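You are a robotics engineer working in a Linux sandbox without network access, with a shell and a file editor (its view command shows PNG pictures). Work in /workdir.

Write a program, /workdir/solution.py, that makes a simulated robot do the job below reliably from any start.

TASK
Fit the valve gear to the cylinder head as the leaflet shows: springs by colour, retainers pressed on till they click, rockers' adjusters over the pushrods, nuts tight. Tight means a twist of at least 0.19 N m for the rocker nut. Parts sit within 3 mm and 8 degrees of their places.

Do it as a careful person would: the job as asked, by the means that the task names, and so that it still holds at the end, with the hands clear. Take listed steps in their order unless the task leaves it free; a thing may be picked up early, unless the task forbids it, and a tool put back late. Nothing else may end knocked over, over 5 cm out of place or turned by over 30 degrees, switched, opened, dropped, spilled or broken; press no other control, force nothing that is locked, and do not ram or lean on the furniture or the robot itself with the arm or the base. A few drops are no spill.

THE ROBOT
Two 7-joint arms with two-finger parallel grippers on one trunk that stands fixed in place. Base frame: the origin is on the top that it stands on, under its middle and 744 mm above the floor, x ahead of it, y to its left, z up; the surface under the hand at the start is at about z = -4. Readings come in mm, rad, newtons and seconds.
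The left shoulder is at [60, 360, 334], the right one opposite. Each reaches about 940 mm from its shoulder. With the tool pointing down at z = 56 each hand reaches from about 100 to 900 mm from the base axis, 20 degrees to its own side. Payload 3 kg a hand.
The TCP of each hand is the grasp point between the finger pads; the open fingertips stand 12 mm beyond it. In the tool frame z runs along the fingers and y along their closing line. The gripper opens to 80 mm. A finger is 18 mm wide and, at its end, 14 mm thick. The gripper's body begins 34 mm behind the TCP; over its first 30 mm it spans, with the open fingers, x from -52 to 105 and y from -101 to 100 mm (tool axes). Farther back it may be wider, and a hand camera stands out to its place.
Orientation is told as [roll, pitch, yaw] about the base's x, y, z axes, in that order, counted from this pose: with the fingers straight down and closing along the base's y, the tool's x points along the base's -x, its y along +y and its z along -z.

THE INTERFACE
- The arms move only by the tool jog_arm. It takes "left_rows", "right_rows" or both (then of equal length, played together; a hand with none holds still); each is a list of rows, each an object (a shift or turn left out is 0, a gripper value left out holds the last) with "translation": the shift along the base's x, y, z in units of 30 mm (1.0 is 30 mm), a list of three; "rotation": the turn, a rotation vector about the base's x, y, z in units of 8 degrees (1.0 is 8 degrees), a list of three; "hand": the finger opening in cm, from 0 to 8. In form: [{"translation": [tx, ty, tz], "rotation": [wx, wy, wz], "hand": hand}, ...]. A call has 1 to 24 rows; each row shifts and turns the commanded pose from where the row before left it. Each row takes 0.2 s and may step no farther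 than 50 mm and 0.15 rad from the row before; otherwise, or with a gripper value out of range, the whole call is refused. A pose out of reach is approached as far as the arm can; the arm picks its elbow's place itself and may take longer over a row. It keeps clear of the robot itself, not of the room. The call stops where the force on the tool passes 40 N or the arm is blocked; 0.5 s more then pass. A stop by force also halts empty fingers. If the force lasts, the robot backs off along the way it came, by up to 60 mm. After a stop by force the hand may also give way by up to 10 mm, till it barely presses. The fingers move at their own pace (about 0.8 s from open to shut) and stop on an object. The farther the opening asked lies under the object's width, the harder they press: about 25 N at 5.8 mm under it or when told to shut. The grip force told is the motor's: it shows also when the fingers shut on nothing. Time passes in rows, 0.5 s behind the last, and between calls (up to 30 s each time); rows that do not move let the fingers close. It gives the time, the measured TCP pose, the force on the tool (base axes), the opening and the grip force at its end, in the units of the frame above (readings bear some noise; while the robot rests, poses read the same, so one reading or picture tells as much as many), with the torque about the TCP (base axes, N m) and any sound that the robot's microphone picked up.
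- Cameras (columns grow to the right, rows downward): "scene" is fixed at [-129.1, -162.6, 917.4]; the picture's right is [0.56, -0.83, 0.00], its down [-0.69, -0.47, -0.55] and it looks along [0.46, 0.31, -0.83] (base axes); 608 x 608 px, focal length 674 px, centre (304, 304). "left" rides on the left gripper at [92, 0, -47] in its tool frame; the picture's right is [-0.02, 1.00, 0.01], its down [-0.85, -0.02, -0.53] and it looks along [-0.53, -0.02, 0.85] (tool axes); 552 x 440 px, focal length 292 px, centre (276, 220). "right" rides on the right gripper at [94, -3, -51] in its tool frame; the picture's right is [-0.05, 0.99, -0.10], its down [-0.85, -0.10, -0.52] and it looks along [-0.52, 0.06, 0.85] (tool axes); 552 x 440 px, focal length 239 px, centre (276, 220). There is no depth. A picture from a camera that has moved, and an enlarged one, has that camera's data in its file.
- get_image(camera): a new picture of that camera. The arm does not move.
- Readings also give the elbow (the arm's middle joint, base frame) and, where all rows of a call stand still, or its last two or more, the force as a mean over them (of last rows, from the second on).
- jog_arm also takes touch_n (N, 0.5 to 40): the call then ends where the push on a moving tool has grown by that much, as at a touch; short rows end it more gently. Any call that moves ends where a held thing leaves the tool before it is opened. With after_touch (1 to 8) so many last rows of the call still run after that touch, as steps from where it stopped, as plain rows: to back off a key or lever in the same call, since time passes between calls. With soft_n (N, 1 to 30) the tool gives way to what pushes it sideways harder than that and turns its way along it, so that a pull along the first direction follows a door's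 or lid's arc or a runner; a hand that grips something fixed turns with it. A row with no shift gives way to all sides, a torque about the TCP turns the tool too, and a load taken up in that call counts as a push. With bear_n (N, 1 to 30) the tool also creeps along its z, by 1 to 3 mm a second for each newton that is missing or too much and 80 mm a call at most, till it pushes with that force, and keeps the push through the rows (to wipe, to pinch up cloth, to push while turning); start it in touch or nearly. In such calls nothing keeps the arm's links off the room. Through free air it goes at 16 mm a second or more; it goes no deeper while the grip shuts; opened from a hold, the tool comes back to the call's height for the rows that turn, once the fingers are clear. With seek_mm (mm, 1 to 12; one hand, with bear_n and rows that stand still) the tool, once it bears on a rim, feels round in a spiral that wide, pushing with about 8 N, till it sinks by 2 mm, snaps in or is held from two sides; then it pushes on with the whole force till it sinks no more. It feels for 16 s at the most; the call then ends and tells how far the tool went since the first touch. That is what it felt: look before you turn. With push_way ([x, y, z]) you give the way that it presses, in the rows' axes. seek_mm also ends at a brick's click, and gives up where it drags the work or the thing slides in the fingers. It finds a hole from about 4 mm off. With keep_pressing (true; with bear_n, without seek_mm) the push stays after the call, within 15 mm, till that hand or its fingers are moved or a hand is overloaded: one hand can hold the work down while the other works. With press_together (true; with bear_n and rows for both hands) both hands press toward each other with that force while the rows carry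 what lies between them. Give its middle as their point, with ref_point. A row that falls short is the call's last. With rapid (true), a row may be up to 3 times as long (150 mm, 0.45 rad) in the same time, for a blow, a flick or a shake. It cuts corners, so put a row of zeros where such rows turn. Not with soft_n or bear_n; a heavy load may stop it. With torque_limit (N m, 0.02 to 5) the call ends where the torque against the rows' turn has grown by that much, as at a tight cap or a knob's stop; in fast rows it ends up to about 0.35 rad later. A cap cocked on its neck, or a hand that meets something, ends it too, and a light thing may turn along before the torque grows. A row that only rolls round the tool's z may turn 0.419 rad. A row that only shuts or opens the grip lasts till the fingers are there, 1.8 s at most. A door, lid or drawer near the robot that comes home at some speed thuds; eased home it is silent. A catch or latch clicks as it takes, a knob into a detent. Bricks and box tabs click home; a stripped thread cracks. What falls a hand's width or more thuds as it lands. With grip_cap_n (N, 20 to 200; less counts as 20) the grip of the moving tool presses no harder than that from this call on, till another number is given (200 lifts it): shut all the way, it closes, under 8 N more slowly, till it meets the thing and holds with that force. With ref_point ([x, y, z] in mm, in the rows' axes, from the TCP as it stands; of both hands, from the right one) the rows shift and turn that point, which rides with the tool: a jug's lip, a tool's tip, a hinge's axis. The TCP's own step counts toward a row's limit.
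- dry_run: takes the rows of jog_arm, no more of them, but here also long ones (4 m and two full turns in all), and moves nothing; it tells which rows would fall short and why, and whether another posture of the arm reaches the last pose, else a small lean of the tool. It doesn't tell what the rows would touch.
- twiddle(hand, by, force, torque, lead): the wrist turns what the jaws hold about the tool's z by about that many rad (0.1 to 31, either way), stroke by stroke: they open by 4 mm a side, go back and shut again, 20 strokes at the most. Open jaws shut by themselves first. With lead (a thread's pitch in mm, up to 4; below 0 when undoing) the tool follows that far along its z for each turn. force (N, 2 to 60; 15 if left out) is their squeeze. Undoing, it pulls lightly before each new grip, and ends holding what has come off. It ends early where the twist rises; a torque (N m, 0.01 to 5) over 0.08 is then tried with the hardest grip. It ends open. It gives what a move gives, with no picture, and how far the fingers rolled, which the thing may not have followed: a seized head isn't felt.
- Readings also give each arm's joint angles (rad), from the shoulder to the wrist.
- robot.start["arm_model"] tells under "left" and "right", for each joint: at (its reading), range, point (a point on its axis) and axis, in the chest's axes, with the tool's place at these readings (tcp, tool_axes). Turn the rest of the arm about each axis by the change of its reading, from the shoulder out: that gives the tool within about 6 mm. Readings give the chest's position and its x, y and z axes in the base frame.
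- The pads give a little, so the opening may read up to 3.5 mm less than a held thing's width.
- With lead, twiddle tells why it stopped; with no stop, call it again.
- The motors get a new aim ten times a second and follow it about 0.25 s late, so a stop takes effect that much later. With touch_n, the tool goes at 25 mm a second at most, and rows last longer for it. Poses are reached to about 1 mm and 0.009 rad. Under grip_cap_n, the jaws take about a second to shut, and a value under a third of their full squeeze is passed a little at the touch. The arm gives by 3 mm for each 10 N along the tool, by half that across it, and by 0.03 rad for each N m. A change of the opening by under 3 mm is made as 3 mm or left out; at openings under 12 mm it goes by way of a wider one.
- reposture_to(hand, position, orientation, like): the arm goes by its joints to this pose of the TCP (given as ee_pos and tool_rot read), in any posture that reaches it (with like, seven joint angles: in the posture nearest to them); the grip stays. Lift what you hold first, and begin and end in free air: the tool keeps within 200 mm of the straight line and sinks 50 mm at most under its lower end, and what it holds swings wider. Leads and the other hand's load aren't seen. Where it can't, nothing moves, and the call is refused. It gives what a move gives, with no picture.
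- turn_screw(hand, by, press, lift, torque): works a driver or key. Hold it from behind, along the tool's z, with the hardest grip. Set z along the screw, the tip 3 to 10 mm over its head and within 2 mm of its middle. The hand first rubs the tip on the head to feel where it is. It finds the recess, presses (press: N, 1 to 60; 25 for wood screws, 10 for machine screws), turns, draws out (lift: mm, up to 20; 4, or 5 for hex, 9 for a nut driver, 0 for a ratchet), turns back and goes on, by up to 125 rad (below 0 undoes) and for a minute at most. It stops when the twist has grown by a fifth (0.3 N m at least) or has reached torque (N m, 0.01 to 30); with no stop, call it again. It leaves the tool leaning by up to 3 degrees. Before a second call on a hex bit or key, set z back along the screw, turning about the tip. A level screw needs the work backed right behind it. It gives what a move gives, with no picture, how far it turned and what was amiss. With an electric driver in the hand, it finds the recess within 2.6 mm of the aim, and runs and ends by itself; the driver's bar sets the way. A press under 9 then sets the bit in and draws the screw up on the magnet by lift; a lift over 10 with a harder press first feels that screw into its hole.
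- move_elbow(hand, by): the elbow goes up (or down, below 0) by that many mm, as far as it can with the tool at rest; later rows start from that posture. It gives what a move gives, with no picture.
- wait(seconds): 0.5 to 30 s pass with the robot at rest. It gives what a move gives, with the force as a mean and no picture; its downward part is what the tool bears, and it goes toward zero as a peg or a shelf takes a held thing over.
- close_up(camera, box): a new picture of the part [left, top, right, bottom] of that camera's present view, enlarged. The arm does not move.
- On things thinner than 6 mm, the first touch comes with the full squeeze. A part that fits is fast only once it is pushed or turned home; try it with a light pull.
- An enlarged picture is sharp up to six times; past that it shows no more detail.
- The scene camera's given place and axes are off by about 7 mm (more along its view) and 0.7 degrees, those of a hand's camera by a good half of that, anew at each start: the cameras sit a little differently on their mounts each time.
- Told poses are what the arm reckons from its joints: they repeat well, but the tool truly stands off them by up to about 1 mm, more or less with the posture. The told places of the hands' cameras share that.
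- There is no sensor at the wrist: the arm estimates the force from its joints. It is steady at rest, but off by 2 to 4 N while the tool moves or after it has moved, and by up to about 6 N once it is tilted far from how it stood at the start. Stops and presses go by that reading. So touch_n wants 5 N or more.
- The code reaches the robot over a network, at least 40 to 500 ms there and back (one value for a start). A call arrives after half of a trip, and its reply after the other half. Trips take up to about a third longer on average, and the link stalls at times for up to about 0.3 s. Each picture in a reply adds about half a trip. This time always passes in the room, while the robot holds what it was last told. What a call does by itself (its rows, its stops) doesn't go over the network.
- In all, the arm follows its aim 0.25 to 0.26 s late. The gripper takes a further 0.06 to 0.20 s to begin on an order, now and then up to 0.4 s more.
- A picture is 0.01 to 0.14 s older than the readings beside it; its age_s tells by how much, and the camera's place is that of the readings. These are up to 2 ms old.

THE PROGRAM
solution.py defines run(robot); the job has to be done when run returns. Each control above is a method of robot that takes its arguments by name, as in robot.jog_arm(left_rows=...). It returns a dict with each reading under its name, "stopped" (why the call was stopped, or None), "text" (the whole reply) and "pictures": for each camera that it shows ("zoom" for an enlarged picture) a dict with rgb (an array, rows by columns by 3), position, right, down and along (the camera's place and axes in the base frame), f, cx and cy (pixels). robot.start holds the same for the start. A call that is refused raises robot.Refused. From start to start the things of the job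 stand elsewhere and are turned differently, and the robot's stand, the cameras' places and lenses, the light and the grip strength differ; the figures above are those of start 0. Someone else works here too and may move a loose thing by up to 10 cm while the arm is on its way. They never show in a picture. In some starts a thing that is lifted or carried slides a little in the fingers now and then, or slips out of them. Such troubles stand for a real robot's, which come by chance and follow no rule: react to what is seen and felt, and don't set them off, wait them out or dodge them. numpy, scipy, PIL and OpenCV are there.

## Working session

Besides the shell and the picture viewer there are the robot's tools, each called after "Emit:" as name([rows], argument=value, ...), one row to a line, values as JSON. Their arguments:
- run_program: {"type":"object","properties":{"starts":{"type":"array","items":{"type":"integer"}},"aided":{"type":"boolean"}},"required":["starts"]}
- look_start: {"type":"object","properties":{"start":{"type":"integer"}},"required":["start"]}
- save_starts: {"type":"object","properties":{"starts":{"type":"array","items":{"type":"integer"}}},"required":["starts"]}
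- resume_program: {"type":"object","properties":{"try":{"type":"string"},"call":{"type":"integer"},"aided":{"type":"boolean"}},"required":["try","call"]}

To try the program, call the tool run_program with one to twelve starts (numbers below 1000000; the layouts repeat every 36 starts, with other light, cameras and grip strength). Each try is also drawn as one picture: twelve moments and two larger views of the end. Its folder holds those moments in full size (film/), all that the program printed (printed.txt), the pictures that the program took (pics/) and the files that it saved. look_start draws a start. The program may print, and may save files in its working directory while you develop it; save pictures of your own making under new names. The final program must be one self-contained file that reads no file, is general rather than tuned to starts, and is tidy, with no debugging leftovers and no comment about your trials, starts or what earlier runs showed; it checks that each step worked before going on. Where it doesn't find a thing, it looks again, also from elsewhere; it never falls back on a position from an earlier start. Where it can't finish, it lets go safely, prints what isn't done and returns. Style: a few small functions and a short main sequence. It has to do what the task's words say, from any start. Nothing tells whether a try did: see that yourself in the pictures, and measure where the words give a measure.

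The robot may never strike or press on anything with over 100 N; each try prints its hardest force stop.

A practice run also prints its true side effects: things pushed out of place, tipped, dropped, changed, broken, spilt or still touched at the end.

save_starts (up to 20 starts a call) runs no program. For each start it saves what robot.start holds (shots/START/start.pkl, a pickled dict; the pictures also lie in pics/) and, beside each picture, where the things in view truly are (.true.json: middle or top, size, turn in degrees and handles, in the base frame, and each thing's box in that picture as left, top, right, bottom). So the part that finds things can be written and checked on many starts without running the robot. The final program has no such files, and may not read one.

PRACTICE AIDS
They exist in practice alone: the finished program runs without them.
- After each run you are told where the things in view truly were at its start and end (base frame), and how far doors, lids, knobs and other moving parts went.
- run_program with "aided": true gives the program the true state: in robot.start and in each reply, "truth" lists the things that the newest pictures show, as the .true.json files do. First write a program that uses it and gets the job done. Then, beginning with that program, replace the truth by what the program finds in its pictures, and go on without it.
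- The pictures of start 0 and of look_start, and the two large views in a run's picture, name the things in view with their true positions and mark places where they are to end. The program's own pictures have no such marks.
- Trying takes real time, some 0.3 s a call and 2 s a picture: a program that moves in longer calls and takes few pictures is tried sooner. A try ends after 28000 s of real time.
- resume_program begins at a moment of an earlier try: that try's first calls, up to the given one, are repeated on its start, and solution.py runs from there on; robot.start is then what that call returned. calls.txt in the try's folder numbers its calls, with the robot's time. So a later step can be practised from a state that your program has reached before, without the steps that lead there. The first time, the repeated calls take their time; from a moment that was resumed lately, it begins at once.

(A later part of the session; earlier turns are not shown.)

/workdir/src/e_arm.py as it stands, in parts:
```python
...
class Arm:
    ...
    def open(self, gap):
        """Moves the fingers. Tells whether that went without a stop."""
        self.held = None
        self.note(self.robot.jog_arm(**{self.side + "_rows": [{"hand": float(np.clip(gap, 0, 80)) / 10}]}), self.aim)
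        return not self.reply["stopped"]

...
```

Emit:
run_program(starts=[50,37,53,46], aided=true)

```text
start 50: the program ran to its end; ended at 1105 s after 621 calls; force stops 0; side effects: none; picture: runs/037_start50/film.png
truly, at the start (base frame, mm): cylinder head middle [300.0, 138.0, 67.0], turned -101.0 degrees; red valve spring middle [385.0, 475.0, 27.0], turned 161.0 degrees; pushrod middle [458.0, 459.0, 49.0], turned -48.0 degrees; rocker arm middle [302.0, -105.0, 22.0], turned -40.0 degrees; blue valve spring middle [371.0, 301.0, 27.0], turned -23.0 degrees; pushrod middle [453.0, 411.0, 49.0], turned -38.0 degrees; rocker arm middle [221.0, -250.0, 10.0], turned -126.0 degrees; blue valve spring middle [351.0, 361.0, 27.0], turned 37.0 degrees; pushrod middle [448.0, 363.0, 49.0], turned 87.0 degrees; rocker arm middle [426.0, -169.0, 10.0], turned -180.0 degrees; red valve spring middle [384.0, 434.0, 27.0], turned 137.0 degrees; pushrod middle [443.0, 314.0, 49.0], turned -76.0 degrees; rocker arm middle [183.0, 10.0, 22.0], turned -90.0 degrees; spring retainer middle [342.0, 485.0, 15.0], turned -115.0 degrees; rocker nut middle [270.0, -43.0, 20.0], turned 57.0 degrees; spring retainer middle [250.0, 451.0, 15.0], turned 106.0 degrees
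truly, at the end (base frame, mm): cylinder head middle [300.0, 138.0, 67.0], turned -101.0 degrees; red valve spring middle [282.0, 219.0, 72.0], turned -8.0 degrees; pushrod middle [458.0, 459.0, 49.0], turned -48.0 degrees; rocker arm middle [302.0, -105.0, 22.0], turned -40.0 degrees; blue valve spring middle [273.0, 170.0, 72.0], turned -54.0 degrees; pushrod middle [453.0, 411.0, 49.0], turned -38.0 degrees; rocker arm middle [221.0, -250.0, 10.0], turned -126.0 degrees; blue valve spring middle [263.0, 120.0, 72.0], turned -140.0 degrees; pushrod middle [448.0, 363.0, 49.0], turned 87.0 degrees; rocker arm middle [426.0, -169.0, 10.0], turned -180.0 degrees; red valve spring middle [253.0, 70.0, 72.0], turned 149.0 degrees; pushrod middle [443.0, 314.0, 49.0], turned -76.0 degrees; rocker arm middle [183.0, 10.0, 22.0], turned -90.0 degrees; spring retainer middle [283.0, 219.0, 93.0], turned 81.0 degrees; rocker nut middle [270.0, -43.0, 20.0], turned 57.0 degrees; spring retainer middle [273.0, 169.0, 93.0], turned -8.0 degrees
Stopped, as retainer 4 could not be fitted. Not done:

start 37: the program ran to its end; ended at 2953 s after 1285 calls; force stops 0; side effects: none; picture: runs/037_start37/film.png
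truly, at the start (base frame, mm): cylinder head middle [298.0, 130.0, 64.0], turned -92.0 degrees; red valve spring middle [367.0, 331.0, 22.0], turned 103.0 degrees; pushrod middle [418.0, 289.0, 44.0], turned 63.0 degrees; rocker arm middle [175.0, 109.0, 5.0], turned 3.0 degrees; blue valve spring middle [381.0, 445.0, 22.0], turned 144.0 degrees; pushrod middle [422.0, 340.0, 44.0], turned 93.0 degrees; rocker arm middle [406.0, 149.0, 16.0], turned -4.0 degrees; blue valve spring middle [333.0, 310.0, 22.0], turned -49.0 degrees; pushrod middle [425.0, 391.0, 44.0], turned 159.0 degrees; rocker arm middle [305.0, -121.0, 16.0], turned 159.0 degrees; red valve spring middle [322.0, 382.0, 22.0], turned -19.0 degrees; pushrod middle [429.0, 443.0, 44.0], turned -97.0 degrees; rocker arm middle [168.0, -192.0, 9.0], turned -38.0 degrees; spring retainer middle [171.0, 431.0, -2.0], turned 125.0 degrees; rocker nut middle [248.0, -33.0, 13.0], turned -160.0 degrees; spring retainer middle [261.0, 404.0, 9.0], turned 119.0 degrees
truly, at the end (base frame, mm): cylinder head middle [299.0, 131.0, 64.0], turned -92.0 degrees; red valve spring middle [268.0, 212.0, 69.0], turned 120.0 degrees; pushrod middle [334.0, 209.0, 63.0], turned -169.0 degrees; rocker arm middle [295.0, 50.0, 104.0], turned -92.0 degrees; blue valve spring middle [263.0, 105.0, 69.0], turned 140.0 degrees; pushrod middle [327.0, 49.0, 63.0], turned -41.0 degrees; rocker arm middle [298.0, 158.0, 104.0], turned -92.0 degrees; blue valve spring middle [265.0, 158.0, 69.0], turned -73.0 degrees; pushrod middle [329.0, 102.0, 63.0], turned 46.0 degrees; rocker arm middle [301.0, 211.0, 104.0], turned -93.0 degrees; red valve spring middle [262.0, 51.0, 69.0], turned 21.0 degrees; pushrod middle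 [332.0, 156.0, 63.0], turned 141.0 degrees; rocker arm middle [297.0, 104.0, 104.0], turned -92.0 degrees; spring retainer middle [261.0, 52.0, 91.0], turned 121.0 degrees; rocker nut middle [301.0, 211.0, 120.0], turned 114.0 degrees; spring retainer middle [266.0, 159.0, 91.0], turned -117.0 degrees

start 53: the program ran to its end; ended at 6418 s after 3288 calls; force stops 1, the hardest at 40 N; side effects: none; picture: runs/037_start53/film.png
truly, at the start (base frame, mm): cylinder head middle [322.0, -172.0, 68.0], turned -73.0 degrees; red valve spring middle [333.0, 2.0, 28.0], turned -57.0 degrees; pushrod middle [397.0, 28.0, 49.0], turned -146.0 degrees; rocker arm middle [511.0, -507.0, 22.0], turned 50.0 degrees; blue valve spring middle [282.0, 139.0, 28.0], turned -8.0 degrees; pushrod middle [387.0, 76.0, 49.0], turned 79.0 degrees; rocker arm middle [427.0, -89.0, 22.0], turned -62.0 degrees; blue valve spring middle [346.0, 46.0, 28.0], turned -52.0 degrees; pushrod middle [376.0, 124.0, 49.0], turned 46.0 degrees; rocker arm middle [265.0, -484.0, 13.0], turned -59.0 degrees; red valve spring middle [292.0, 85.0, 28.0], turned 91.0 degrees; pushrod middle [366.0, 172.0, 49.0], turned -142.0 degrees; rocker arm middle [586.0, -526.0, 10.0], turned -45.0 degrees; spring retainer middle [147.0, 199.0, 4.0], turned -2.0 degrees; rocker nut middle [331.0, -362.0, 20.0], turned -118.0 degrees; spring retainer middle [187.0, 86.0, 16.0], turned -37.0 degrees
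truly, at the end (base frame, mm): cylinder head middle [348.0, -154.0, 68.0], turned -72.0 degrees; red valve spring middle [340.0, -237.0, 73.0], turned 59.0 degrees; pushrod middle [368.0, -121.0, 67.0], turned 142.0 degrees; rocker arm middle [323.0, -82.0, 107.0], turned -73.0 degrees; blue valve spring middle [308.0, -140.0, 73.0], turned 37.0 degrees; pushrod middle [353.0, -72.0, 67.0], turned 3.0 degrees; rocker arm middle [339.0, -130.0, 107.0], turned -72.0 degrees; blue valve spring middle [324.0, -188.0, 73.0], turned -47.0 degrees; pushrod middle [384.0, -169.0, 67.0], turned -35.0 degrees; rocker arm middle [354.0, -179.0, 107.0], turned -72.0 degrees; red valve spring middle [293.0, -91.0, 73.0], turned 112.0 degrees; pushrod middle [400.0, -217.0, 67.0], turned 132.0 degrees; rocker arm middle [371.0, -228.0, 107.0], turned -74.0 degrees; spring retainer middle [341.0, -237.0, 94.0], turned 89.0 degrees; rocker nut middle [354.0, -179.0, 122.0], turned 34.0 degrees; spring retainer middle [325.0, -189.0, 95.0], turned 61.0 degrees
Stopped, as nut 4 could not be fitted. Not done:

start 46: the program ran to its end; ended at 330 s after 146 calls; force stops 0; side effects: none; picture: runs/037_start46/film.png
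truly, at the start (base frame, mm): cylinder head middle [264.0, 85.0, 69.0], turned -88.0 degrees; red valve spring middle [268.0, 323.0, 26.0], turned 6.0 degrees; pushrod middle [384.0, 236.0, 49.0], turned 6.0 degrees; rocker arm middle [293.0, -161.0, 20.0], turned 8.0 degrees; blue valve spring middle [291.0, 383.0, 26.0], turned 97.0 degrees; pushrod middle [371.0, 287.0, 49.0], turned 138.0 degrees; rocker arm middle [152.0, -2.0, 10.0], turned 147.0 degrees; blue valve spring middle [294.0, 454.0, 26.0], turned 67.0 degrees; pushrod middle [358.0, 338.0, 49.0], turned -81.0 degrees; rocker arm middle [369.0, -162.0, 20.0], turned -173.0 degrees; red valve spring middle [277.0, 254.0, 26.0], turned 4.0 degrees; pushrod middle [344.0, 388.0, 49.0], turned 150.0 degrees; rocker arm middle [324.0, -305.0, 11.0], turned 16.0 degrees; rocker nut middle [197.0, -113.0, 18.0], turned -1.0 degrees; spring retainer middle [174.0, 390.0, 13.0], turned 153.0 degrees; rocker nut middle [248.0, -130.0, 18.0], turned 13.0 degrees
truly, at the end (base frame, mm): cylinder head middle [264.0, 85.0, 69.0], turned -88.0 degrees; red valve spring middle [268.0, 323.0, 26.0], turned 6.0 degrees; pushrod middle [384.0, 236.0, 49.0], turned 6.0 degrees; rocker arm middle [293.0, -161.0, 20.0], turned 8.0 degrees; blue valve spring middle [291.0, 383.0, 26.0], turned 97.0 degrees; pushrod middle [371.0, 287.0, 49.0], turned 138.0 degrees; rocker arm middle [152.0, -2.0, 10.0], turned 147.0 degrees; blue valve spring middle [294.0, 454.0, 26.0], turned 67.0 degrees; pushrod middle [358.0, 338.0, 49.0], turned -81.0 degrees; rocker arm middle [369.0, -162.0, 20.0], turned -173.0 degrees; red valve spring middle [277.0, 254.0, 26.0], turned 4.0 degrees; pushrod middle [344.0, 388.0,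 49.0], turned 150.0 degrees; rocker arm middle [324.0, -305.0, 11.0], turned 16.0 degrees; spring retainer middle [118.0, 491.0, 2.0], turned 26.0 degrees; rocker nut middle [197.0, -113.0, 18.0], turned -1.0 degrees; spring retainer middle [174.0, 390.0, 13.0], turned 153.0 degrees
Stopped, as red spring 1 could not be fitted. Not done:
```

```bash
cd /workdir; for s in 50 37 53 46; do echo "#### $s"; grep 'PRINT\|=====' runs/037_start$s/log.txt | cut -c1-150 | uniq -c | awk '{$1=$1};1' | grep -v '^1 =====' | head -40; done; cat dev/r1.out | cut -c1-200 | tail -40
```

```text
#### 50
1 PRINT Trying again, as the part was not where it had been seen.
1 PRINT Trying again, as the grip missed.
1 PRINT Trying again, as no free way was found.
30 PRINT Trying again, as it found no way there; nothing moved.
1 PRINT Stopped, as retainer 4 could not be fitted. Not done: retainer 4, pushrod 1, pushrod 2, pushrod 3, pushrod 4, rocker 1, rocker 2, rocker 3, rock
#### 37
7 PRINT Trying again, as it found no way there; nothing moved.
2 PRINT Trying again, as it found no way there; nothing moved.
#### 53
8 PRINT Trying again, as the nut did not come tight.
1 PRINT Trying again, as the head was not where it had been seen.
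4 PRINT Trying again, as the cylinder head was not found.
5 PRINT Trying again, as the nut did not come tight.
2 PRINT Trying again, as the nut did not come tight.
10 PRINT Trying again, as the nut did not come tight.
4 PRINT Trying again, as stopped in row 2 (right hand): the force on the tool changed by as much as was asked; the commanded pose now lies on the row's
7 PRINT Trying again, as stopped in row 1 (right hand): the force on the tool changed by as much as was asked; the commanded pose now lies on the row's
1 PRINT Trying again, as the nut did not come tight.
1 PRINT Trying again, as the part was not on its seat.
1 PRINT Trying again, as the cylinder head was not found.
1 PRINT Trying again, as no free way was found.
3 PRINT Trying again, as the cylinder head was not found.
1 PRINT Stopped, as nut 4 could not be fitted. Not done: nut 4
#### 46
32 PRINT Trying again, as it found no way there; nothing moved.
1 PRINT Stopped, as red spring 1 could not be fitted. Not done: spring 1, spring 2, spring 3, spring 4, retainer 1, retainer 2, retainer 3, retainer 4,
1 PRINT The hand could not be parked: it found no way there; nothing moved
025 36 20 rbbr t40 min 0.59
025 38 20 rbbr t45 min 0.55
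025 39 20 rbbr t61 min 0.48
027 1 20 rbbr t54 min 0.59
027 10 20 rbbr t167 min 0.54 EXTRA nut [ 228. -305.   10.] 1.56 0.59
027 13 20 rbbr t152 min 0.52
027 2 20 rbbr t89 min 0.51 EXTRA nut [ 287. -269.   11.] 1.52 0.51
027 27 20 rbbr t81 min 0.48
027 7 20 rbbr t67 min 0.53
028 40 20 rbbr t59 min 0.61 BAD rocker [177.0, -234.0, 8.0] 0 [(17, 0.63)]
028 41 20 rbbr t60 min 0.59
028 44 20 rbbr t75 min 0.53
028 46 20 rbbr t89 min 0.55 EXTRA nut [ 228. -306.   10.] 1.56 0.62
028 47 20 rbbr t67 min 0.59
028 48 20 rbbr t50 min 0.49 EXTRA retainer [320. 274.   7.] 0.00 0.49
028 49 20 rbbr t42 min 0.52
028 50 20 rbbr t61 min 0.58 EXTRA retainer [206. 248.  10.] 0.79 0.78 EXTRA nut [ 148. -236.   12.] 1.60 0.62
028 51 20 rbbr t62 min 0.51
028 52 20 rbbr t47 min 0.50
029 42 20 rbbr t55 min 0.42
029 45 20 rbbr t47 min 0.46
029 53 20 rbbr t49 min 0.56
029 54 20 rbbr t41 min 0.56
029 55 20 rbbr t39 min 0.62
029 56 20 rbbr t43 min 0.59
029 57 20 rbbr t49 min 0.53
029 58 20 rbbr t50 min 0.59
029 59 20 rbbr t50 min 0.56
029 60 20 rbbr t42 min 0.60
030 61 20 rbbr t41 min 0.59
030 62 20 rbbr t40 min 0.46
030 64 20 rbbr t43 min 0.60
030 65 20 rbbr t82 min 0.47
030 66 20 rbbr t64 min 0.50
030 67 20 rbbr t41 min 0.53
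030 68 19 rbbr t57 min 0.44
030 69 20 rbbr t53 min 0.56
030 70 20 rbbr t65 min 0.54
030 71 20 rbbr t46 min 0.57
```

```bash
cd /workdir && cat dev/g1.out | cut -c1-170 | grep -v "^   " | tr '\n' ';' | cut -c1-1800; grep TROUBLE dev/g1.out | cut -c1-200; echo; grep -n -m1 -B22 -A12 REFUSED runs/037_start46/log.txt | cut -c1-260
```

```text
025_start36 L0 rests 9 swaps 20 t147;027_start1 L1 rests 5 swaps 14 t110;027_start2 L2 rests 8 swaps 14 t121;025_start39 L3 rests 4 swaps 13 t115;028_start40 L4 rests 2 swaps 8 t77;028_start41 L5 rests 3 swaps 6 t95;029_start42 L6 rests 2 swaps 8 t88;027_start7 L7 rests 9 swaps 18 t142;028_start44 L8 rests 3 swaps 9 t103;029_start45 L9 rests 5 swaps 12 t103;028_start46 L10 rests 9 swaps 17 t161;028_start47 L11 rests 4 swaps 10 t130;028_start48 L12 rests 2 swaps 4 t66;028_start49 L13 rests 9 swaps 14 t129;028_start50 L14 rests 7 swaps 13 t118;028_start51 L15 rests 3 swaps 5 t106;028_start52 L16 rests 4 swaps 6 t103;029_start53 L17 rests 4 swaps 6 t86;029_start54 L18 rests 3 swaps 5 t113;029_start55 L19 rests 2 swaps 4 t87;029_start56 L20 rests 4 swaps 9 t121;029_start57 L21 rests 1 swaps 2 t85;029_start58 L22 rests 1 swaps 7 t70;029_start59 L23 rests 4 swaps 5 t97;029_start60 L24 rests 1 swaps 5 t70;030_start61 L25 rests 10 swaps 22 t130;030_start62 L26 rests 5 swaps 12 t109;027_start27 L27 rests 4 swaps 7 t105;030_start64 L28 rests 2 swaps 8 t78;030_start65 L29 rests 5 swaps 7 t119;030_start66 L30 rests 3 swaps 7 t111;030_start67 L31 rests 4 swaps 5 t124;030_start68 L32 rests 6 swaps 12 t99;030_start69 L33 rests 3 swaps 8 t73;030_start70 L34 rests 1 swaps 5 t63;030_start71 L35 rests 2 swaps 4 t69;
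   retainer 4 TROUBLE [4.39 3.84] [array([209., 272.,  15.,   0.])] t2.0
   retainer 4 TROUBLE [4.32 3.9 ] [] t0.0

107-   nut [ 227.55 -305.56   11.84] lean 1.57 merit 0.61 
108-   rocker [150.02  -4.25   9.68] lean 1.54 merit 0.59 
109-   retainer [231.59 300.62  11.54] lean 0.00 merit 0.56 
110-   pushrod [370.93 287.1   47.77] lean 0.00 merit 0.55 
111-   pushrod [384.33 236.19  48.21] lean 0.00 merit 0.55 
112-   pushrod [344.39 388.46  47.51] lean 0.00 merit 0.52 
113-   pushrod [357.39 337.67  48.08] lean 0.00 merit 0.51
114-  #70 jog l t=134.7  [269.3, 87.6, 211.4] [-0.005, -0.002, 2.333] F[0.8, -1.2, 0.2] Tz-0.05 g80.0/0.0
115-  #71 jog l t=135.5  [269.4, 87.5, 211.4] [-0.005, -0.002, 2.333] F[0.5, -1.4, 0.0] Tz-0.06 g80.0/0.0
116-===== red spring 1 call 71 t 135.5
117-ranked 8.6
118-PICK red spring 1 right [268.44 322.34  26.33] lean 0.0 hand z [0. 0. 1.] gap 37 held [  0.     0.   -18.27] 0.0
119-  #72 jog r t=165.8  [289.9, -710.4, 300.4] [0.002, 0.0, -0.197] F[-1.6, -1.3, -1.8] Tz0.28 g36.8/0.0
120-  #73 jog l t=171.2  [319.9, 548.0, 273.8] [0.002, 0.002, -0.836] F[-0.4, -2.7, 1.2] Tz-0.01 g80.0/0.1
121-  #74 jog l t=173.4  [290.0, 710.0, 300.2] [0.002, 0.002, 0.201] F[-0.4, -2.8, 0.6] Tz-0.01 g80.0/0.0
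122-  #75 rep l t=175.6 {'position': [290.0, 710.0, 300.08], 'like': [-0.3635340518738681, -0.6812480518584886, -0.5315, 2.492423309950897, -0.4355855810485454, 1.1704386478966777, -0.44709989128806754], 'orientation': [0.000799759575828618, 0.0008002399598319
123-  #76 rep l t=177.3 {'position': [290.0, 710.0, 300.08], 'like': [0.3519318962522636, -1.0094961037169772, -1.15, 2.453846619901794, -0.9061711620970907, 1.3778772957933556, -0.07919978257613518], 'orientation': [0.000799759575828618, 0.0008002399598319165
124-  #77 rep r t=179.0 {'position': [289.84, -710.3904, 300.4144], 'like': [-0.33514544726044554, -0.6520232528252299, -0.57, 2.493262525522945, -0.430490902121924, 1.1494015414500158, -0.4538038384316537], 'orientation': [0.0015669488513706115, -0.0004318126
125-  #78 rep r t=181.1 {'position': [289.84, -710.3904, 300.4144], 'like': [-0.991290894520891, -0.3510465056504597, 0.0, 2.5295250510458893, 0.0030181957561519865, 0.9638030829000318, -0.7946076768633075], 'orientation': [0.0015669488513706115, -0.0004318126
126-  #79 jog r t=186.5  [273.0, 109.1, 229.3] [-0.003, 0.005, 0.794] F[-2.0, -2.7, -2.3] Tz0.12 g36.8/0.0
127-  #80 jog r t=188.5  [269.4, 322.2, 211.2] [0.006, 0.0, 0.635] F[-1.5, -0.7, -3.7] Tz0.07 g36.8/0.1
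128-  #81 rep r t=189.5 {'position': [268.8241344643525, 322.28611998566737, 211.35655536974897], 'like': [-0.8619881252781711, -0.6450284743247091, 1.9105714285714286, 1.444891407975204, 0.6060115924906552, 1.1659219681277897, 0.33038049523623203], 'orientati
129:  #82 reposture_to REFUSED it found no way there; nothing moved
130-PRINT Trying again, as it found no way there; nothing moved.
131-ranked 9.9
132-PICK red spring 1 right [277.37 253.97  26.46] lean 0.0 hand z [0. 0. 1.] gap 31 held [ -0.    -0.   -18.27] 0.0
133-  #83 jog r t=191.9  [269.1, 322.4, 211.4] [-0.002, 0.0, 0.635] F[-1.5, -1.0, -3.0] Tz0.02 g30.8/0.1
134-  #84 rep r t=192.8 {'position': [269.00068840716693, 322.3830031948402, 211.43235993310964], 'like': [-0.8312376096549079, -0.6852136963291644, 1.847142857142857, 1.4344494637080254, 0.6600202763463124, 1.1968294149346772, 0.31137614800303887], 'orientati
135-  #85 reposture_to REFUSED it found no way there; nothing moved
136-PRINT Trying again, as it found no way there; nothing moved.
137-ranked 10.3
138-PICK red spring 1 right [268.44 322.34  26.33] lean 0.0 hand z [0. 0. 1.] gap 37 held [  0.     0.   -18.27] 0.0
139-  #86 jog r t=195.0  [269.1, 322.3, 211.4] [0.0, 0.0, 0.635] F[-1.2, 0.3, -2.3] Tz-0.07 g36.8/0.2
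140-  #87 reposture_to REFUSED it found no way there; nothing moved
141-PRINT Trying again, as it found no way there; nothing moved.
```

```bash
cd /workdir && for s in 50 37; do echo "### $s"; grep -n -m1 -B12 -A6 REFUSED runs/037_start$s/log.txt | cut -c1-300; done; grep -n 'REFUSED' runs/037_start37/log.txt | cut -c1-100
```

```text
### 50
869-   pushrod [453.04 410.84  47.97] lean 0.00 merit 0.65 
870-   pushrod [458.2  458.98  47.69] lean 0.00 merit 0.65 
871-   pushrod [442.89 314.76  48.04] lean 0.00 merit 0.61 
872-   nut [ 148.77 -235.8    11.86] lean 1.58 merit 0.59
873-ranked 46.9
874-PICK retainer 4 right [202.6  249.38   9.06] lean 0.57 hand z [0.15 0.03 0.99] gap 33 held [  3.62   0.   -17.69] 0.69
875-  #524 jog r t=987.7  [290.2, -709.9, 300.0] [-0.004, -0.003, -0.201] F[0.5, -1.1, 0.6] Tz0.06 g33.0/0.1
876-  #525 rep l t=989.3 {'position': [334.76, 130.36, 284.88], 'like': [0.09542760657736465, -0.2904567419228041, 0.426, 2.415938594258761, 0.3741640207772591, 1.4785383407308337, 0.3422263112317775], 'orientation': [-0.0015994618220759194, 0.5491983623375809, 0.001599461822076157]} [335.0, 130.1, 
877-  #526 rep l t=990.9 {'position': [334.76, 130.36, 284.88], 'like': [0.5468552131547293, -0.22791348384560817, 0.0, 2.4228771885175227, 0.2793280415545181, 1.4330766814616676, 0.44045262246355504], 'orientation': [-0.0015994618220759194, 0.5491983623375809, 0.001599461822076157]} [335.2, 130.0, 
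878-  #527 jog l t=995.2  [289.3, 710.4, 299.6] [-0.003, 0.004, 0.199] F[-0.5, 0.1, 0.6] Tz-0.11 g0.0/26.3
879-  #528 jog r t=1000.8  [218.4, 73.7, 219.8] [0.0, 0.001, 0.435] F[0.1, -0.6, 2.4] Tz0.32 g33.0/0.2
880-  #529 jog r t=1002.6  [202.1, 250.0, 201.4] [0.0, 0.002, 0.209] F[-0.2, -1.7, 1.6] Tz0.13 g33.0/0.1
881:  #530 reposture_to REFUSED it found no way there; nothing moved
882-PRINT Trying again, as it found no way there; nothing moved.
883-ranked 53.9
884-PICK retainer 4 right [202.6  249.38   9.06] lean 0.57 hand z [0.15 0.03 0.99] gap 33 held [  3.62   0.   -17.69] 0.69
885-  #531 jog r t=1004.8  [202.2, 249.7, 201.3] [0.0, 0.002, 0.209] F[-0.2, -2.1, 1.2] Tz0.15 g33.0/0.1
886-  #532 jog r t=1005.7  [201.7, 248.8, 202.7] [0.0, 0.002, 0.209] F[0.2, -1.3, 2.0] Tz0.25 g33.0/0.1
887-  #533 reposture_to REFUSED it found no way there; nothing moved
### 37
119-  #72 jog r t=171.2  [289.2, -710.0, 300.1] [0.002, 0.002, -0.2] F[-1.2, -0.3, -0.5] Tz-0.08 g36.0/0.0
120-  #73 jog l t=176.9  [311.4, 568.4, 274.7] [-0.005, 0.003, -0.698] F[1.4, -2.1, -1.8] Tz-0.05 g80.1/0.1
121-  #74 jog l t=179.3  [290.0, 709.9, 300.4] [0.001, 0.002, 0.201] F[1.8, -2.6, -2.6] Tz0.06 g80.1/0.1
122-  #75 rep l t=181.7 {'position': [290.0, 709.96, 300.15999999999997], 'like': [-0.32297826326460444, -0.6788214748376216, -0.5704999999999999, 2.492861783684674, -0.4507786397685291, 1.1684042142971367, -0.4360619668166883], 'orientation': [0.0003997597878815512, 0.0008001199839089423, 0.2003997
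123-  #76 rep l t=183.6 {'position': [290.0, 709.96, 300.15999999999997], 'like': [0.35104347347079107, -1.0046429496752431, -1.15, 2.4537235673693485, -0.9035572795370582, 1.3748084285942732, -0.0811239336333766], 'orientation': [0.0003997597878815512, 0.0008001199839089423, 0.20039975978788155]} [
124-  #77 rep r t=185.5 {'position': [289.44, -710.0, 300.0016], 'like': [-0.3391772493315, -0.6494262184414198, -0.568, 2.497122350961615, -0.42914177448345636, 1.1453140221001883, -0.4537573631847818], 'orientation': [-0.00011273814633259993, -0.00011198145306678953, -0.2000975612067722]} [289.2, 
125-  #78 rep r t=187.8 {'position': [289.44, -710.0, 300.0016], 'like': [-0.992354498663, -0.3528524368828396, 0.0, 2.53324470192323, 0.0007164510330872914, 0.9606280442003767, -0.7925147263695637], 'orientation': [-0.00011273814633259993, -0.00011198145306678953, -0.2000975612067722]} [289.3, -709
126-  #79 jog r t=193.7  [351.0, 119.4, 224.2] [0.002, -0.002, 0.41] F[-0.4, 0.2, -1.1] Tz-0.18 g36.0/0.1
127-  #80 jog r t=195.9  [367.9, 330.9, 204.6] [-0.004, 0.002, 0.191] F[-1.3, 0.3, -1.1] Tz-0.09 g36.0/0.1
128-  #81 rep r t=197.4 {'position': [367.8035604336112, 331.2924383777008, 204.70927172879658], 'like': [-1.1159951648288509, -0.7348697524886698, 1.9705714285714286, 1.157830310725667, 0.6059107314978287, 1.265213316384337, 0.7102066510359958], 'orientation': [-0.0016004814659580785, 0.00079903511
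129-  #82 rep r t=198.8 {'position': [367.8035604336112, 331.2924383777008, 204.70927172879658], 'like': [-0.737990329657702, -0.4787395049773395, 1.6421428571428571, 1.163660621451334, 0.5048214629956573, 1.2454266327686745, 0.7524133020719915], 'orientation': [-0.0016004814659580785, 0.00079903511
130-  #83 rep r t=200.0 {'position': [367.8035604336112, 331.2924383777008, 204.70927172879658], 'like': [-0.3599854944865528, -0.22260925746600935, 1.3137142857142856, 1.169490932177001, 0.4037321944934861, 1.2256399491530117, 0.7946199531079872], 'orientation': [-0.0016004814659580785, 0.000799035
131:  #84 reposture_to REFUSED it found no way there; nothing moved
132-PRINT Trying again, as it found no way there; nothing moved.
133-ranked 12.6
134-PICK red spring 1 right [367.74 331.55  21.67] lean 0.0 hand z [0. 0. 1.] gap 36 held [ -0.     0.   -18.17] 0.0
135-  #85 jog r t=202.3  [367.4, 331.0, 204.3] [0.0, 0.0, 0.188] F[0.5, -0.1, -0.5] Tz-0.11 g36.0/0.1
136-  #86 rep r t=203.3 {'position': [367.44928175610005, 331.12927781597233, 204.4473378223668], 'like': [-0.9916890900435611, -0.9330715634121353, 1.6114285714285712, 1.1368567275586514, 0.9607532967067784, 1.412479762434308, 0.6150708063026602], 'orientation': [-0.0005762694985547018, 0.000287459
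137-  #87 rep r t=204.4 {'position': [367.44928175610005, 331.12927781597233, 204.4473378223668], 'like': [-0.6343781800871223, -0.6441431268242706, 1.3428571428571427, 1.146713455117303, 0.8005065934135569, 1.3679595248686158, 0.6731416126053203], 'orientation': [-0.0005762694985547018, 0.000287459
131:  #84 reposture_to REFUSED it found no way there; nothing moved
139:  #89 reposture_to REFUSED it found no way there; nothing moved
147:  #94 reposture_to REFUSED it found no way there; nothing moved
155:  #99 reposture_to REFUSED it found no way there; nothing moved
163:  #104 reposture_to REFUSED it found no way there; nothing moved
171:  #109 reposture_to REFUSED it found no way there; nothing moved
179:  #114 reposture_to REFUSED it found no way there; nothing moved
478:  #292 reposture_to REFUSED it found no way there; nothing moved
484:  #295 reposture_to REFUSED it found no way there; nothing moved
```

```bash
cd /workdir && cat > dev/j1.py <<'E'
import sys,pickle,numpy as np
np.set_printoptions(precision=2,suppress=True,linewidth=220)
f=open(f'runs/{sys.argv[1]}/replies.pkl','rb'); a,b=map(int,sys.argv[2:4])
while 1:
    try: n,name,k,o=pickle.load(f)
    except EOFError: break
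    if n>b: break
    if n>=a:
        h = k.get('hand') or k.get('camera') or ('left' if 'left_rows' in k else 'right')
        if 'refused' in o: print(n,name,h,'REFUSED like',np.array(k.get('like'))); continue
        if 'left_joint angles' in o: print(n,name[:3],h[0],np.round(o[h+'_ee_pos']),'L',np.array(o['left_joint angles']),'R',np.array(o['right_joint angles']),np.round(o[h+'_elbow']),np.array(k['like']) if 'like' in k else '')
E
python3 dev/j1.py 037_start46 76 90; python3 dev/j1.py 037_start37 78 90;python3 dev/j1.py 037_start37 288 298; python3 dev/j1.py 037_start50 526 533; python3 - <<'E'
import pickle
n,name,k,o=pickle.load(open('/workdir/runs/037_start46/replies.pkl','rb'))
print(o['arm_model']['right'])
E
```

```text
76 rep l [291. 711. 300.] L [ 0.32 -0.95 -1.14  2.46 -0.87  1.33 -0.11] R [ 0.32 -0.95 -1.14  2.46 -0.86  1.33 -0.11] [-142.  506.  545.] [ 0.35 -1.01 -1.15  2.45 -0.91  1.38 -0.08]
77 rep r [ 290. -710.  300.] L [ 0.32 -0.95 -1.14  2.46 -0.87  1.33 -0.11] R [-0.21 -0.48 -0.74  2.52 -0.37  1.02 -0.5 ] [ -40. -395.  643.] [-0.34 -0.65 -0.57  2.49 -0.43  1.15 -0.45]
78 rep r [ 289. -710.  300.] L [ 0.32 -0.95 -1.14  2.46 -0.87  1.33 -0.11] R [-0.97 -0.35 -0.02  2.53 -0.01  0.96 -0.79] [  41. -335.  659.] [-0.99 -0.35  0.    2.53  0.    0.96 -0.79]
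79 jog r [273. 109. 229.] L [ 0.32 -0.95 -1.14  2.46 -0.87  1.33 -0.11] R [-0.61 -0.26  1.74  2.29  0.35  0.84  0.1 ] [  28. -239.  636.] 
80 jog r [269. 322. 211.] L [ 0.32 -0.95 -1.14  2.46 -0.87  1.33 -0.11] R [-1.22 -0.86  2.23  1.44  0.71  1.19  0.28] [ 27. -82. 503.] 
81 rep r [269. 322. 212.] L [ 0.32 -0.95 -1.14  2.46 -0.87  1.33 -0.11] R [-1.18 -0.9   2.15  1.43  0.77  1.22  0.26] [ 18. -78. 494.] [-0.86 -0.65  1.91  1.44  0.61  1.17  0.33]
82 reposture_to right REFUSED like [-0.51 -0.43  1.59  1.45  0.51  1.14  0.38]
83 jog r [269. 322. 211.] L [ 0.32 -0.95 -1.14  2.46 -0.87  1.33 -0.11] R [-1.18 -0.9   2.15  1.43  0.77  1.22  0.26] [ 18. -78. 494.] 
84 rep r [269. 322. 212.] L [ 0.32 -0.95 -1.14  2.46 -0.87  1.33 -0.11] R [-1.15 -0.94  2.1   1.42  0.82  1.25  0.24] [ 12. -76. 487.] [-0.83 -0.69  1.85  1.43  0.66  1.2   0.31]
85 reposture_to right REFUSED like [-0.48 -0.47  1.54  1.44  0.55  1.17  0.37]
86 jog r [269. 322. 211.] L [ 0.32 -0.95 -1.14  2.46 -0.87  1.33 -0.11] R [-1.16 -0.94  2.1   1.42  0.82  1.25  0.24] [ 12. -76. 487.] 
87 reposture_to right REFUSED like [-0.81 -0.71  1.8   1.43  0.7   1.22  0.29]
88 jog r [269. 322. 211.] L [ 0.32 -0.95 -1.14  2.46 -0.87  1.33 -0.11] R [-1.16 -0.94  2.1   1.42  0.82  1.25  0.24] [ 12. -76. 487.] 
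89 reposture_to right REFUSED like [-0.81 -0.71  1.8   1.43  0.7   1.22  0.29]
90 jog r [269. 322. 211.] L [ 0.32 -0.95 -1.14  2.46 -0.87  1.33 -0.11] R [-1.16 -0.94  2.1   1.42  0.82  1.25  0.24] [ 12. -76. 487.] 
78 rep r [ 289. -710.  300.] L [ 0.31 -0.95 -1.13  2.46 -0.86  1.33 -0.11] R [-0.98 -0.35 -0.01  2.54 -0.01  0.96 -0.78] [  41. -334.  659.] [-0.99 -0.35  0.    2.53  0.    0.96 -0.79]
79 jog r [351. 119. 224.] L [ 0.31 -0.95 -1.13  2.46 -0.86  1.33 -0.11] R [-1.02 -0.39  2.    2.13  0.46  0.89  0.3 ] [  45. -191.  613.] 
80 jog r [368. 331. 205.] L [ 0.31 -0.95 -1.13  2.46 -0.86  1.33 -0.11] R [-1.49 -0.99  2.3   1.15  0.71  1.28  0.67] [ 99. -62. 461.] 
81 rep r [367. 332. 205.] L [ 0.31 -0.95 -1.13  2.46 -0.86  1.33 -0.11] R [-1.45 -1.04  2.19  1.14  0.82  1.32  0.63] [ 90. -57. 451.] [-1.12 -0.73  1.97  1.16  0.61  1.27  0.71]
82 rep r [368. 332. 204.] L [ 0.31 -0.95 -1.13  2.46 -0.86  1.33 -0.11] R [-1.37 -1.18  1.96  1.13  1.04  1.42  0.57] [ 74. -47. 427.] [-0.74 -0.48  1.64  1.16  0.5   1.25  0.75]
83 rep r [367. 331. 204.] L [ 0.31 -0.95 -1.13  2.46 -0.86  1.33 -0.11] R [-1.35 -1.22  1.88  1.13  1.12  1.46  0.56] [ 69. -45. 419.] [-0.36 -0.22  1.31  1.17  0.4   1.23  0.79]
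84 reposture_to right REFUSED like [0.02 0.03 0.99 1.18 0.3  1.21 0.84]
85 jog r [367. 331. 204.] L [ 0.31 -0.95 -1.13  2.46 -0.86  1.33 -0.11] R [-1.35 -1.22  1.88  1.13  1.12  1.46  0.56] [ 70. -45. 419.] 
86 rep r [367. 331. 204.] L [ 0.31 -0.95 -1.13  2.46 -0.86  1.33 -0.11] R [-1.35 -1.22  1.88  1.13  1.12  1.46  0.56] [ 70. -45. 419.] [-0.99 -0.93  1.61  1.14  0.96  1.41  0.62]
87 rep r [367. 331. 204.] L [ 0.31 -0.95 -1.13  2.46 -0.86  1.33 -0.11] R [-1.35 -1.22  1.88  1.13  1.12  1.46  0.56] [ 70. -45. 419.] [-0.63 -0.64  1.34  1.15  0.8   1.37  0.67]
88 rep r [368. 331. 204.] L [ 0.31 -0.95 -1.13  2.46 -0.86  1.33 -0.11] R [-1.32 -1.37  1.66  1.11  1.35  1.58  0.53] [ 63. -38. 390.] [-0.28 -0.36  1.07  1.16  0.64  1.32  0.73]
89 reposture_to right REFUSED like [ 0.08 -0.07  0.81  1.17  0.48  1.28  0.79]
90 jog r [368. 331. 204.] L [ 0.31 -0.95 -1.13  2.46 -0.86  1.33 -0.11] R [-1.32 -1.37  1.66  1.11  1.35  1.58  0.53] [ 63. -38. 390.] 
288 rep r [ 290. -710.  300.] L [ 0.01 -0.6  -0.94  2.5  -0.54  1.08 -0.37] R [-0.3  -0.44 -0.66  2.52 -0.32  1.   -0.53] [ -28. -386.  647.] [-0.39 -0.57 -0.54  2.51 -0.37  1.09 -0.5 ]
289 rep r [ 290. -710.  299.] L [ 0.01 -0.6  -0.94  2.5  -0.54  1.08 -0.37] R [-0.97 -0.35 -0.01  2.53 -0.01  0.96 -0.78] [  42. -335.  659.] [-0.99 -0.35  0.    2.53 -0.    0.96 -0.79]
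290 jog r [233.  55. 229.] L [ 0.01 -0.6  -0.94  2.5  -0.54  1.08 -0.37] R [ 0.43 -0.18  0.75  2.52  0.18  0.77 -1.63] [  38. -308.  656.] 
291 jog r [216. 302. 204.] L [ 0.01 -0.6  -0.94  2.51 -0.54  1.08 -0.37] R [ 0.77  0.66  0.7   1.63 -0.48  1.04 -1.47] [ 198. -153.  545.] 
292 reposture_to right REFUSED like [ 1.05  0.59  0.35  1.64 -0.24  1.   -1.61]
293 jog r [216. 302. 205.] L [ 0.01 -0.6  -0.94  2.5  -0.54  1.08 -0.37] R [ 0.77  0.65  0.7   1.63 -0.48  1.03 -1.47] [ 197. -154.  547.] 
294 jog r [215. 303. 205.] L [ 0.01 -0.6  -0.94  2.51 -0.54  1.08 -0.37] R [ 0.77  0.66  0.7   1.63 -0.48  1.03 -1.47] [ 197. -153.  546.] 
295 reposture_to right REFUSED like [ 1.05  0.59  0.35  1.64 -0.24  1.   -1.61]
296 jog l [290. 710. 300.] L [ 0.01 -0.6  -0.94  2.51 -0.54  1.08 -0.37] R [ 0.77  0.66  0.7   1.63 -0.48  1.03 -1.47] [-77. 427. 623.] 
297 jog r [ 340. -478.  277.] L [ 0.01 -0.6  -0.94  2.51 -0.54  1.08 -0.37] R [-0.57 -0.75  0.18  2.88  0.15  1.   -1.15] [ -63. -262.  620.] 
298 jog r [ 290. -709.  299.] L [ 0.01 -0.6  -0.94  2.51 -0.54  1.08 -0.37] R [-1.01 -0.35  0.02  2.54  0.01  0.96 -0.79] [  45. -332.  659.] 
526 rep l [335. 130. 285.] L [ 0.54 -0.23  0.01  2.43  0.28  1.43  0.44] R [-0.12 -0.52 -0.82  2.52 -0.44  1.04 -0.44] [ 67. 356. 661.] [ 0.55 -0.23  0.    2.42  0.28  1.43  0.44]
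527 jog l [289. 710. 300.] L [-0.07 -0.54 -0.87  2.51 -0.47  1.06 -0.42] R [-0.12 -0.52 -0.82  2.52 -0.44  1.04 -0.44] [-62. 415. 632.] 
528 jog r [218.  74. 220.] L [-0.07 -0.54 -0.87  2.51 -0.47  1.06 -0.42] R [ 0.8  -0.09  0.42  2.49  0.06  0.74  0.74] [  67. -304.  656.] 
529 jog r [202. 250. 201.] L [-0.07 -0.54 -0.87  2.51 -0.47  1.06 -0.42] R [ 0.99  0.41  0.38  1.9  -0.19  0.87  1.25] [ 141. -180.  594.] 
530 reposture_to right REFUSED like [1.34 0.38 0.   1.91 0.   0.86 1.13]
531 jog r [202. 250. 201.] L [-0.07 -0.54 -0.87  2.51 -0.47  1.06 -0.42] R [ 0.99  0.41  0.38  1.9  -0.19  0.87  1.25] [ 141. -180.  594.] 
532 jog r [202. 249. 203.] L [-0.07 -0.54 -0.87  2.51 -0.47  1.06 -0.42] R [ 0.99  0.4   0.38  1.9  -0.19  0.87  1.25] [ 141. -181.  595.] 
533 reposture_to right REFUSED like [1.34 0.38 0.   1.91 0.   0.86 1.13]
{'at': [0.17244, -0.04957, 0.09844, 2.0628, 0.00436, 1.12958, 0.27018], 'range': [[-2.86234, 2.86234], [-1.72788, 1.72788], [-2.86234, 2.86234], [0.10472, 3.03687], [-2.86234, 2.86234], [-0.57596, 3.12414], [-3.64774, 2.07694]], 'point': [[60.0, -360.0, 0.0], [60.0, -360.0, 0.0], [44.6, -362.7, 315.6], [124.0, -340.6, 319.7], [492.5, -238.8, 229.8], [492.5, -238.8, 229.8], [577.2, -215.5, 122.6]], 'axis': [[0.0, 0.0, 1.0], [-0.1716, 0.9852, 0.0], [-0.0488, -0.0085, 0.9988], [-0.2675, 0.9636, -0.0049], [0.8712, 0.2397, -0.4284], [-0.2657, 0.9641, -0.0009], [-0.0012, -0.0013, -1.0]], 'slides': [False, False, False, False, False, False, False], 'tcp': [577.1, -215.7, 22.6], 'tool_axes': [[-1.0, 0.0013, 0.0012], [0.0013, 1.0, -0.0013], [-0.0012, -0.0013, -1.0]]}
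```

```bash
cd /workdir && for s in 37 53; do echo "### $s"; awk '/===== nut 1/,0' runs/037_start$s/log.txt | grep '^twist\|^NUT\|^top\|=====\|PRINT' | cut -c1-60 | sed 's/^twist/tw/; s/^NUT //; s/PRINT Trying again, as//' | tr '\n' ' ' | sed 's/=====/\n=====/g' | cut -c1-1500; echo; done
```

```text
### 37

===== nut 1 call 914 t 1858.1 (120.0, 130.0) top [ 0.31  0.2  -0.53] tw 0.3 0 (120.0, 117.0) tw 0.28 0 (120.0, 117.0) tw 0.26 1 (120.0, 116.0) tw 0.25 1 (120.0, 115.0) tw 0.24 1 (120.0, 115.0) tw 0.23 1 (120.0, 114.0) tw 0.22 2 (120.0, 114.0) tw 0.21 3 (120.0, 113.0) 
===== nut 2 call 1025 t 2170.5 NUT top [ 0.09 -0.28 -0.27] tw 0.3 1 NUT tw 0.28 2 NUT tw 0.26 3 NUT 
===== nut 3 call 1113 t 2439.5 NUT top [ 0.16  0.02 -0.2 ] tw 0.3 1 NUT tw 0.28 2 NUT tw 0.26 3 NUT 
===== nut 4 call 1194 t 2685.5 NUT top [ 0.06 -0.59  0.1 ] tw 0.3 1 NUT tw 0.28 2 NUT tw 0.26 2 NUT tw 0.25 3 NUT 

### 53

===== nut 1 call 734 t 1368.6 NUT top [-0.26 -0.2   0.5 ] tw 0.3 0 NUT tw 0.28 0 NUT tw 0.26 0 NUT tw 0.25 0 NUT tw 0.24 0 NUT tw 0.23 0 NUT tw 0.22 0 NUT tw 0.21 0 NUT tw 0.2 0 NUT  the nut did not come tight. NUT top [-0.16  0.2   0.5 ] tw 0.3 0 NUT tw 0.28 0 NUT tw 0.26 0 NUT tw 0.25 0 NUT tw 0.24 0 NUT tw 0.23 0 NUT tw 0.22 1 NUT tw 0.21 1 NUT tw 0.2 1 NUT  the nut did not come tight. NUT top [-0.16  0.4   0.8 ] tw 0.3 0 NUT tw 0.28 0 NUT tw 0.26 0 NUT tw 0.25 0 NUT tw 0.24 0 NUT tw 0.23 1 NUT tw 0.22 1 NUT tw 0.21 1 NUT tw 0.2 1 NUT  the nut did not come tight. NUT top [0.44 0.   0.5 ] tw 0.3 0 NUT tw 0.28 0 NUT tw 0.26 0 NUT tw 0.25 0 NUT tw 0.24 0 NUT tw 0.23 0 NUT tw 0.22 0 NUT tw 0.21 1 NUT tw 0.2 1 NUT  the nut did not come tight. top [-0.66 -0.1   0.4 ] NUT top [-0.16 -0.2   0.7 ] tw 0.3 0 NUT tw 0.28 0 NUT tw 0.26 0 NUT tw 0.25 0 NUT tw 0.24 0 NUT tw 0.23 0 NUT tw 0.22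 0 NUT tw 0.21 0 NUT tw 0.2 0 NUT  the nut did not come tight. top [-0.46 -0.4   0.5 ] NUT top [-0.26 -0.1   0.5 ] tw 0.3 0 NUT tw 0.28 0 NUT tw 0.26 0 NUT tw 0.25 0 NUT tw 0.24 0 NUT tw 0.23 0 NUT tw 0.22 0 NUT tw 0.21 0 NUT tw 0.2 0 NUT  the nut did not come tight. top [-0.16  0.1   0.6 ] NUT top [-0.26  0.1   0.6 ] tw 0.3 0 NUT tw 0.28 0 NUT tw 0.26 0 NUT tw 0.25 0 NUT tw 0.24 0 NUT tw 0.23 0 NUT tw 0.22 0 NUT tw 0.21 1 NUT tw 0.2 1 NUT  the nut did not come tight. top [0.54 0.5  0.4 ] NUT top [ 0.24 -0.1   0.5 ] tw 0.3 0 NUT tw 0.28 0 NUT tw 0.26 0 NUT tw 0.25 0 NUT tw 0.24 0 NUT tw 0.23 0 NUT tw
===== nut 2 call 1316 t 2598.1  the head was not where it had been se  the cylinder head was not found.  the cylinder head was not found.  the cylinder head was not found.  the cylinder head was not found. NUT top [0.46 0.05 1.13] tw 0.3 0 NUT tw 0.28 0 NUT tw 0.26 0 NUT tw 0.25 0 NUT tw 0.24 0 NUT tw 0.23 0 NUT tw 0.22 0 NUT tw 0.21 0 NUT tw 0.2 0 NUT  the nut did not come tight. NUT top [ 0.06 -0.05  0.93] tw 0.3 0 NUT tw 0.28 0 NUT tw 0.26 0 NUT tw 0.25 0 NUT tw 0.24 0 NUT tw 0.23 0 NUT tw 0.22 1 NUT tw 0.21 1 NUT tw 0.2 1 NUT  the nut did not come tight. NUT top [ 0.36 -0.15  1.13] tw 0.3 0 NUT tw 0.28 0 NUT tw 0.26 0 NUT tw 0.25 0 NUT tw 0.24 0 NUT tw 0.23 0 NUT tw 0.22 0 NUT tw 0.21 1 NUT tw 0.2 1 NUT  the nut did not come tight. NUT top [0.26 0.45 0.83] tw 0.3 0 NUT tw 0.28 0 NUT tw 0.26 0 NUT tw 0.25 0 NUT tw 0.24 0 NUT tw 0.23 0 NUT tw 0.22 0 NUT tw 0.21 0 NUT tw 0.2 0 NUT  the nut did not come tight. NUT top [0.46 0.35 1.13] tw 0.3 0 NUT tw 0.28 0 NUT tw 0.26 1 NUT tw 0.25 1 NUT tw 0.24 1 NUT tw 0.23 1 NUT tw 0.22 1 NUT tw 0.21 2 NUT tw 0.2 2 NUT  the nut did not come tight. top [0.46 0.15 1.13] NUT top [ 0.26 -0.05  1.03] tw 0.3 0 NUT tw 0.28 0 NUT tw 0.26 1 NUT tw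 0.25 1 NUT tw 0.24 1 NUT tw 0.23 1 NUT tw 0.22 1 NUT tw 0.21 2 NUT tw 0.2 3 NUT 
===== nut 3 call 1962 t 3828.6 (122.0, 40.0) top [ 0.45 -0.3   0.7 ] tw 0.3 1 (122.0, 37.0) tw 0.28 1 (122.0, 35.0) tw 0.26 1 (122.0, 34.0) tw 0.25 1 (122.0, 33.0) tw 0.24 1 (122.0, 33.0) tw 0.23 2 (122.0, 33.0) tw 0.22 2 (122.0, 32.0) tw 0.21 2 (122.0, 32.0) tw 0.2 2 (122.0, 31.0)  the nut did not come tight. (122.0, 31.0) top [0.05 0.3  0.5 ] tw 0.3 0 (122.0, 31.0) tw 0.28 0 (122.0, 31.0) tw 0.26 0 (122.0, 30.0) tw 0.25 1 (122.0, 30.0) tw 0.24 1 (122.0, 30.0) tw 0.23 2 (122.0, 30.0) tw 0.22 2 (122.0, 30.0) tw 0.21 2 (122.0, 30.0) tw 0.2 2 (122.0, 30.0)  the nut did not come tight. (122.0, 30.0) top [0.55 0.1  0.5 ] tw 0.3 0 (122.0, 30.0) tw 0.28 0 (122.0, 30.0) tw 0.26 1 (122.0, 30.0) tw 0.25 2 (122.0, 30.0) tw 0.24 2 (122.0, 30.0) tw 0.23 2 (122.0, 30.0) tw 0.22 3 (122.0, 30.0) 
===== nut 4 call 2182 t 4347.4 NUT top [ 0.1  -0.23  0.18] tw 0.3 0 NUT tw 0.28 0 NUT tw 0.26 1 NUT tw 0.25 1 NUT tw 0.24 1 NUT tw 0.23 1 NUT tw 0.22 1 NUT tw 0.21 1 NUT tw 0.2 1 NUT  the nut did not come tight. NUT top [0.4  0.27 0.28] tw 0.3 0 NUT tw 0.28 0 NUT tw 0.26 0 NUT tw 0.25 0 NUT tw 0.24 0 NUT tw 0.23 1 NUT tw 0.22 1 NUT tw 0.21 1 NUT tw 0.2 2 NUT  the nut did not come tight. NUT top [0.6  0.57 0.18] tw 0.3 0 NUT tw 0.28 0 NUT tw 0.26 0 NUT tw 0.25 0 NUT tw 0.24 0 NUT tw 0.23 0 NUT tw 0.22 0 NUT tw 0.21 0 NUT tw 0.2 1 NUT  the nut did not come tight. NUT top [-0.2   0.07  0.08] tw 0.3 0 NUT tw 0.28 0 NUT tw 0.26 0 NUT tw 0.25 1 NUT tw 0.24 1 NUT tw 0.23 1 NUT tw 0.22 1 NUT tw 0.21 1 NUT tw 0.2 1 NUT  the nut did not come tight. top [-0.   -0.53  0.18] NUT top [0.1  0.27 0.38] tw 0.3 0 NUT tw 0.28 0 NUT tw 0.26 0 NUT tw 0.25 0 NUT tw 0.24 0 NUT tw 0.23 1 NUT tw 0.22 1 NUT tw 0.21 1 NUT tw 0.2 1 NUT  the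 nut did not come tight. top [ 0.1  -0.03  0.28] NUT top [0.5  0.57 0.38] tw 0.3 0 NUT tw 0.28 0 NUT tw 0.26 0 NUT tw 0.25 1 NUT tw 0.24 1 NUT tw 0.23 1 NUT tw 0.22 2 NUT tw 0.21 2 NUT tw 0.2 2 NUT  the nut did not come tight. top [-0.2   0.47  0.18] NUT top [0.1  0.47 0.18] tw 0.3 0 NUT tw 0.28 1 NUT tw 0.26 1 NUT tw 0.25 1 NUT tw 0.24 1 NUT tw 0.23 1 NUT tw 0.22 1 NUT tw 0.21 1 NUT tw 0.2 2 NUT  the nut did not come tight. top [ 0.7   0.37 -0.12] NUT top [ 0.6  -0.23  0.18] tw 0.3 0 NUT tw 0.28 0 NUT tw 0.26 0 NUT tw 0.25 0 NUT tw 0.24 0 NUT tw 0.23 0 NUT tw 0.22 0 
```

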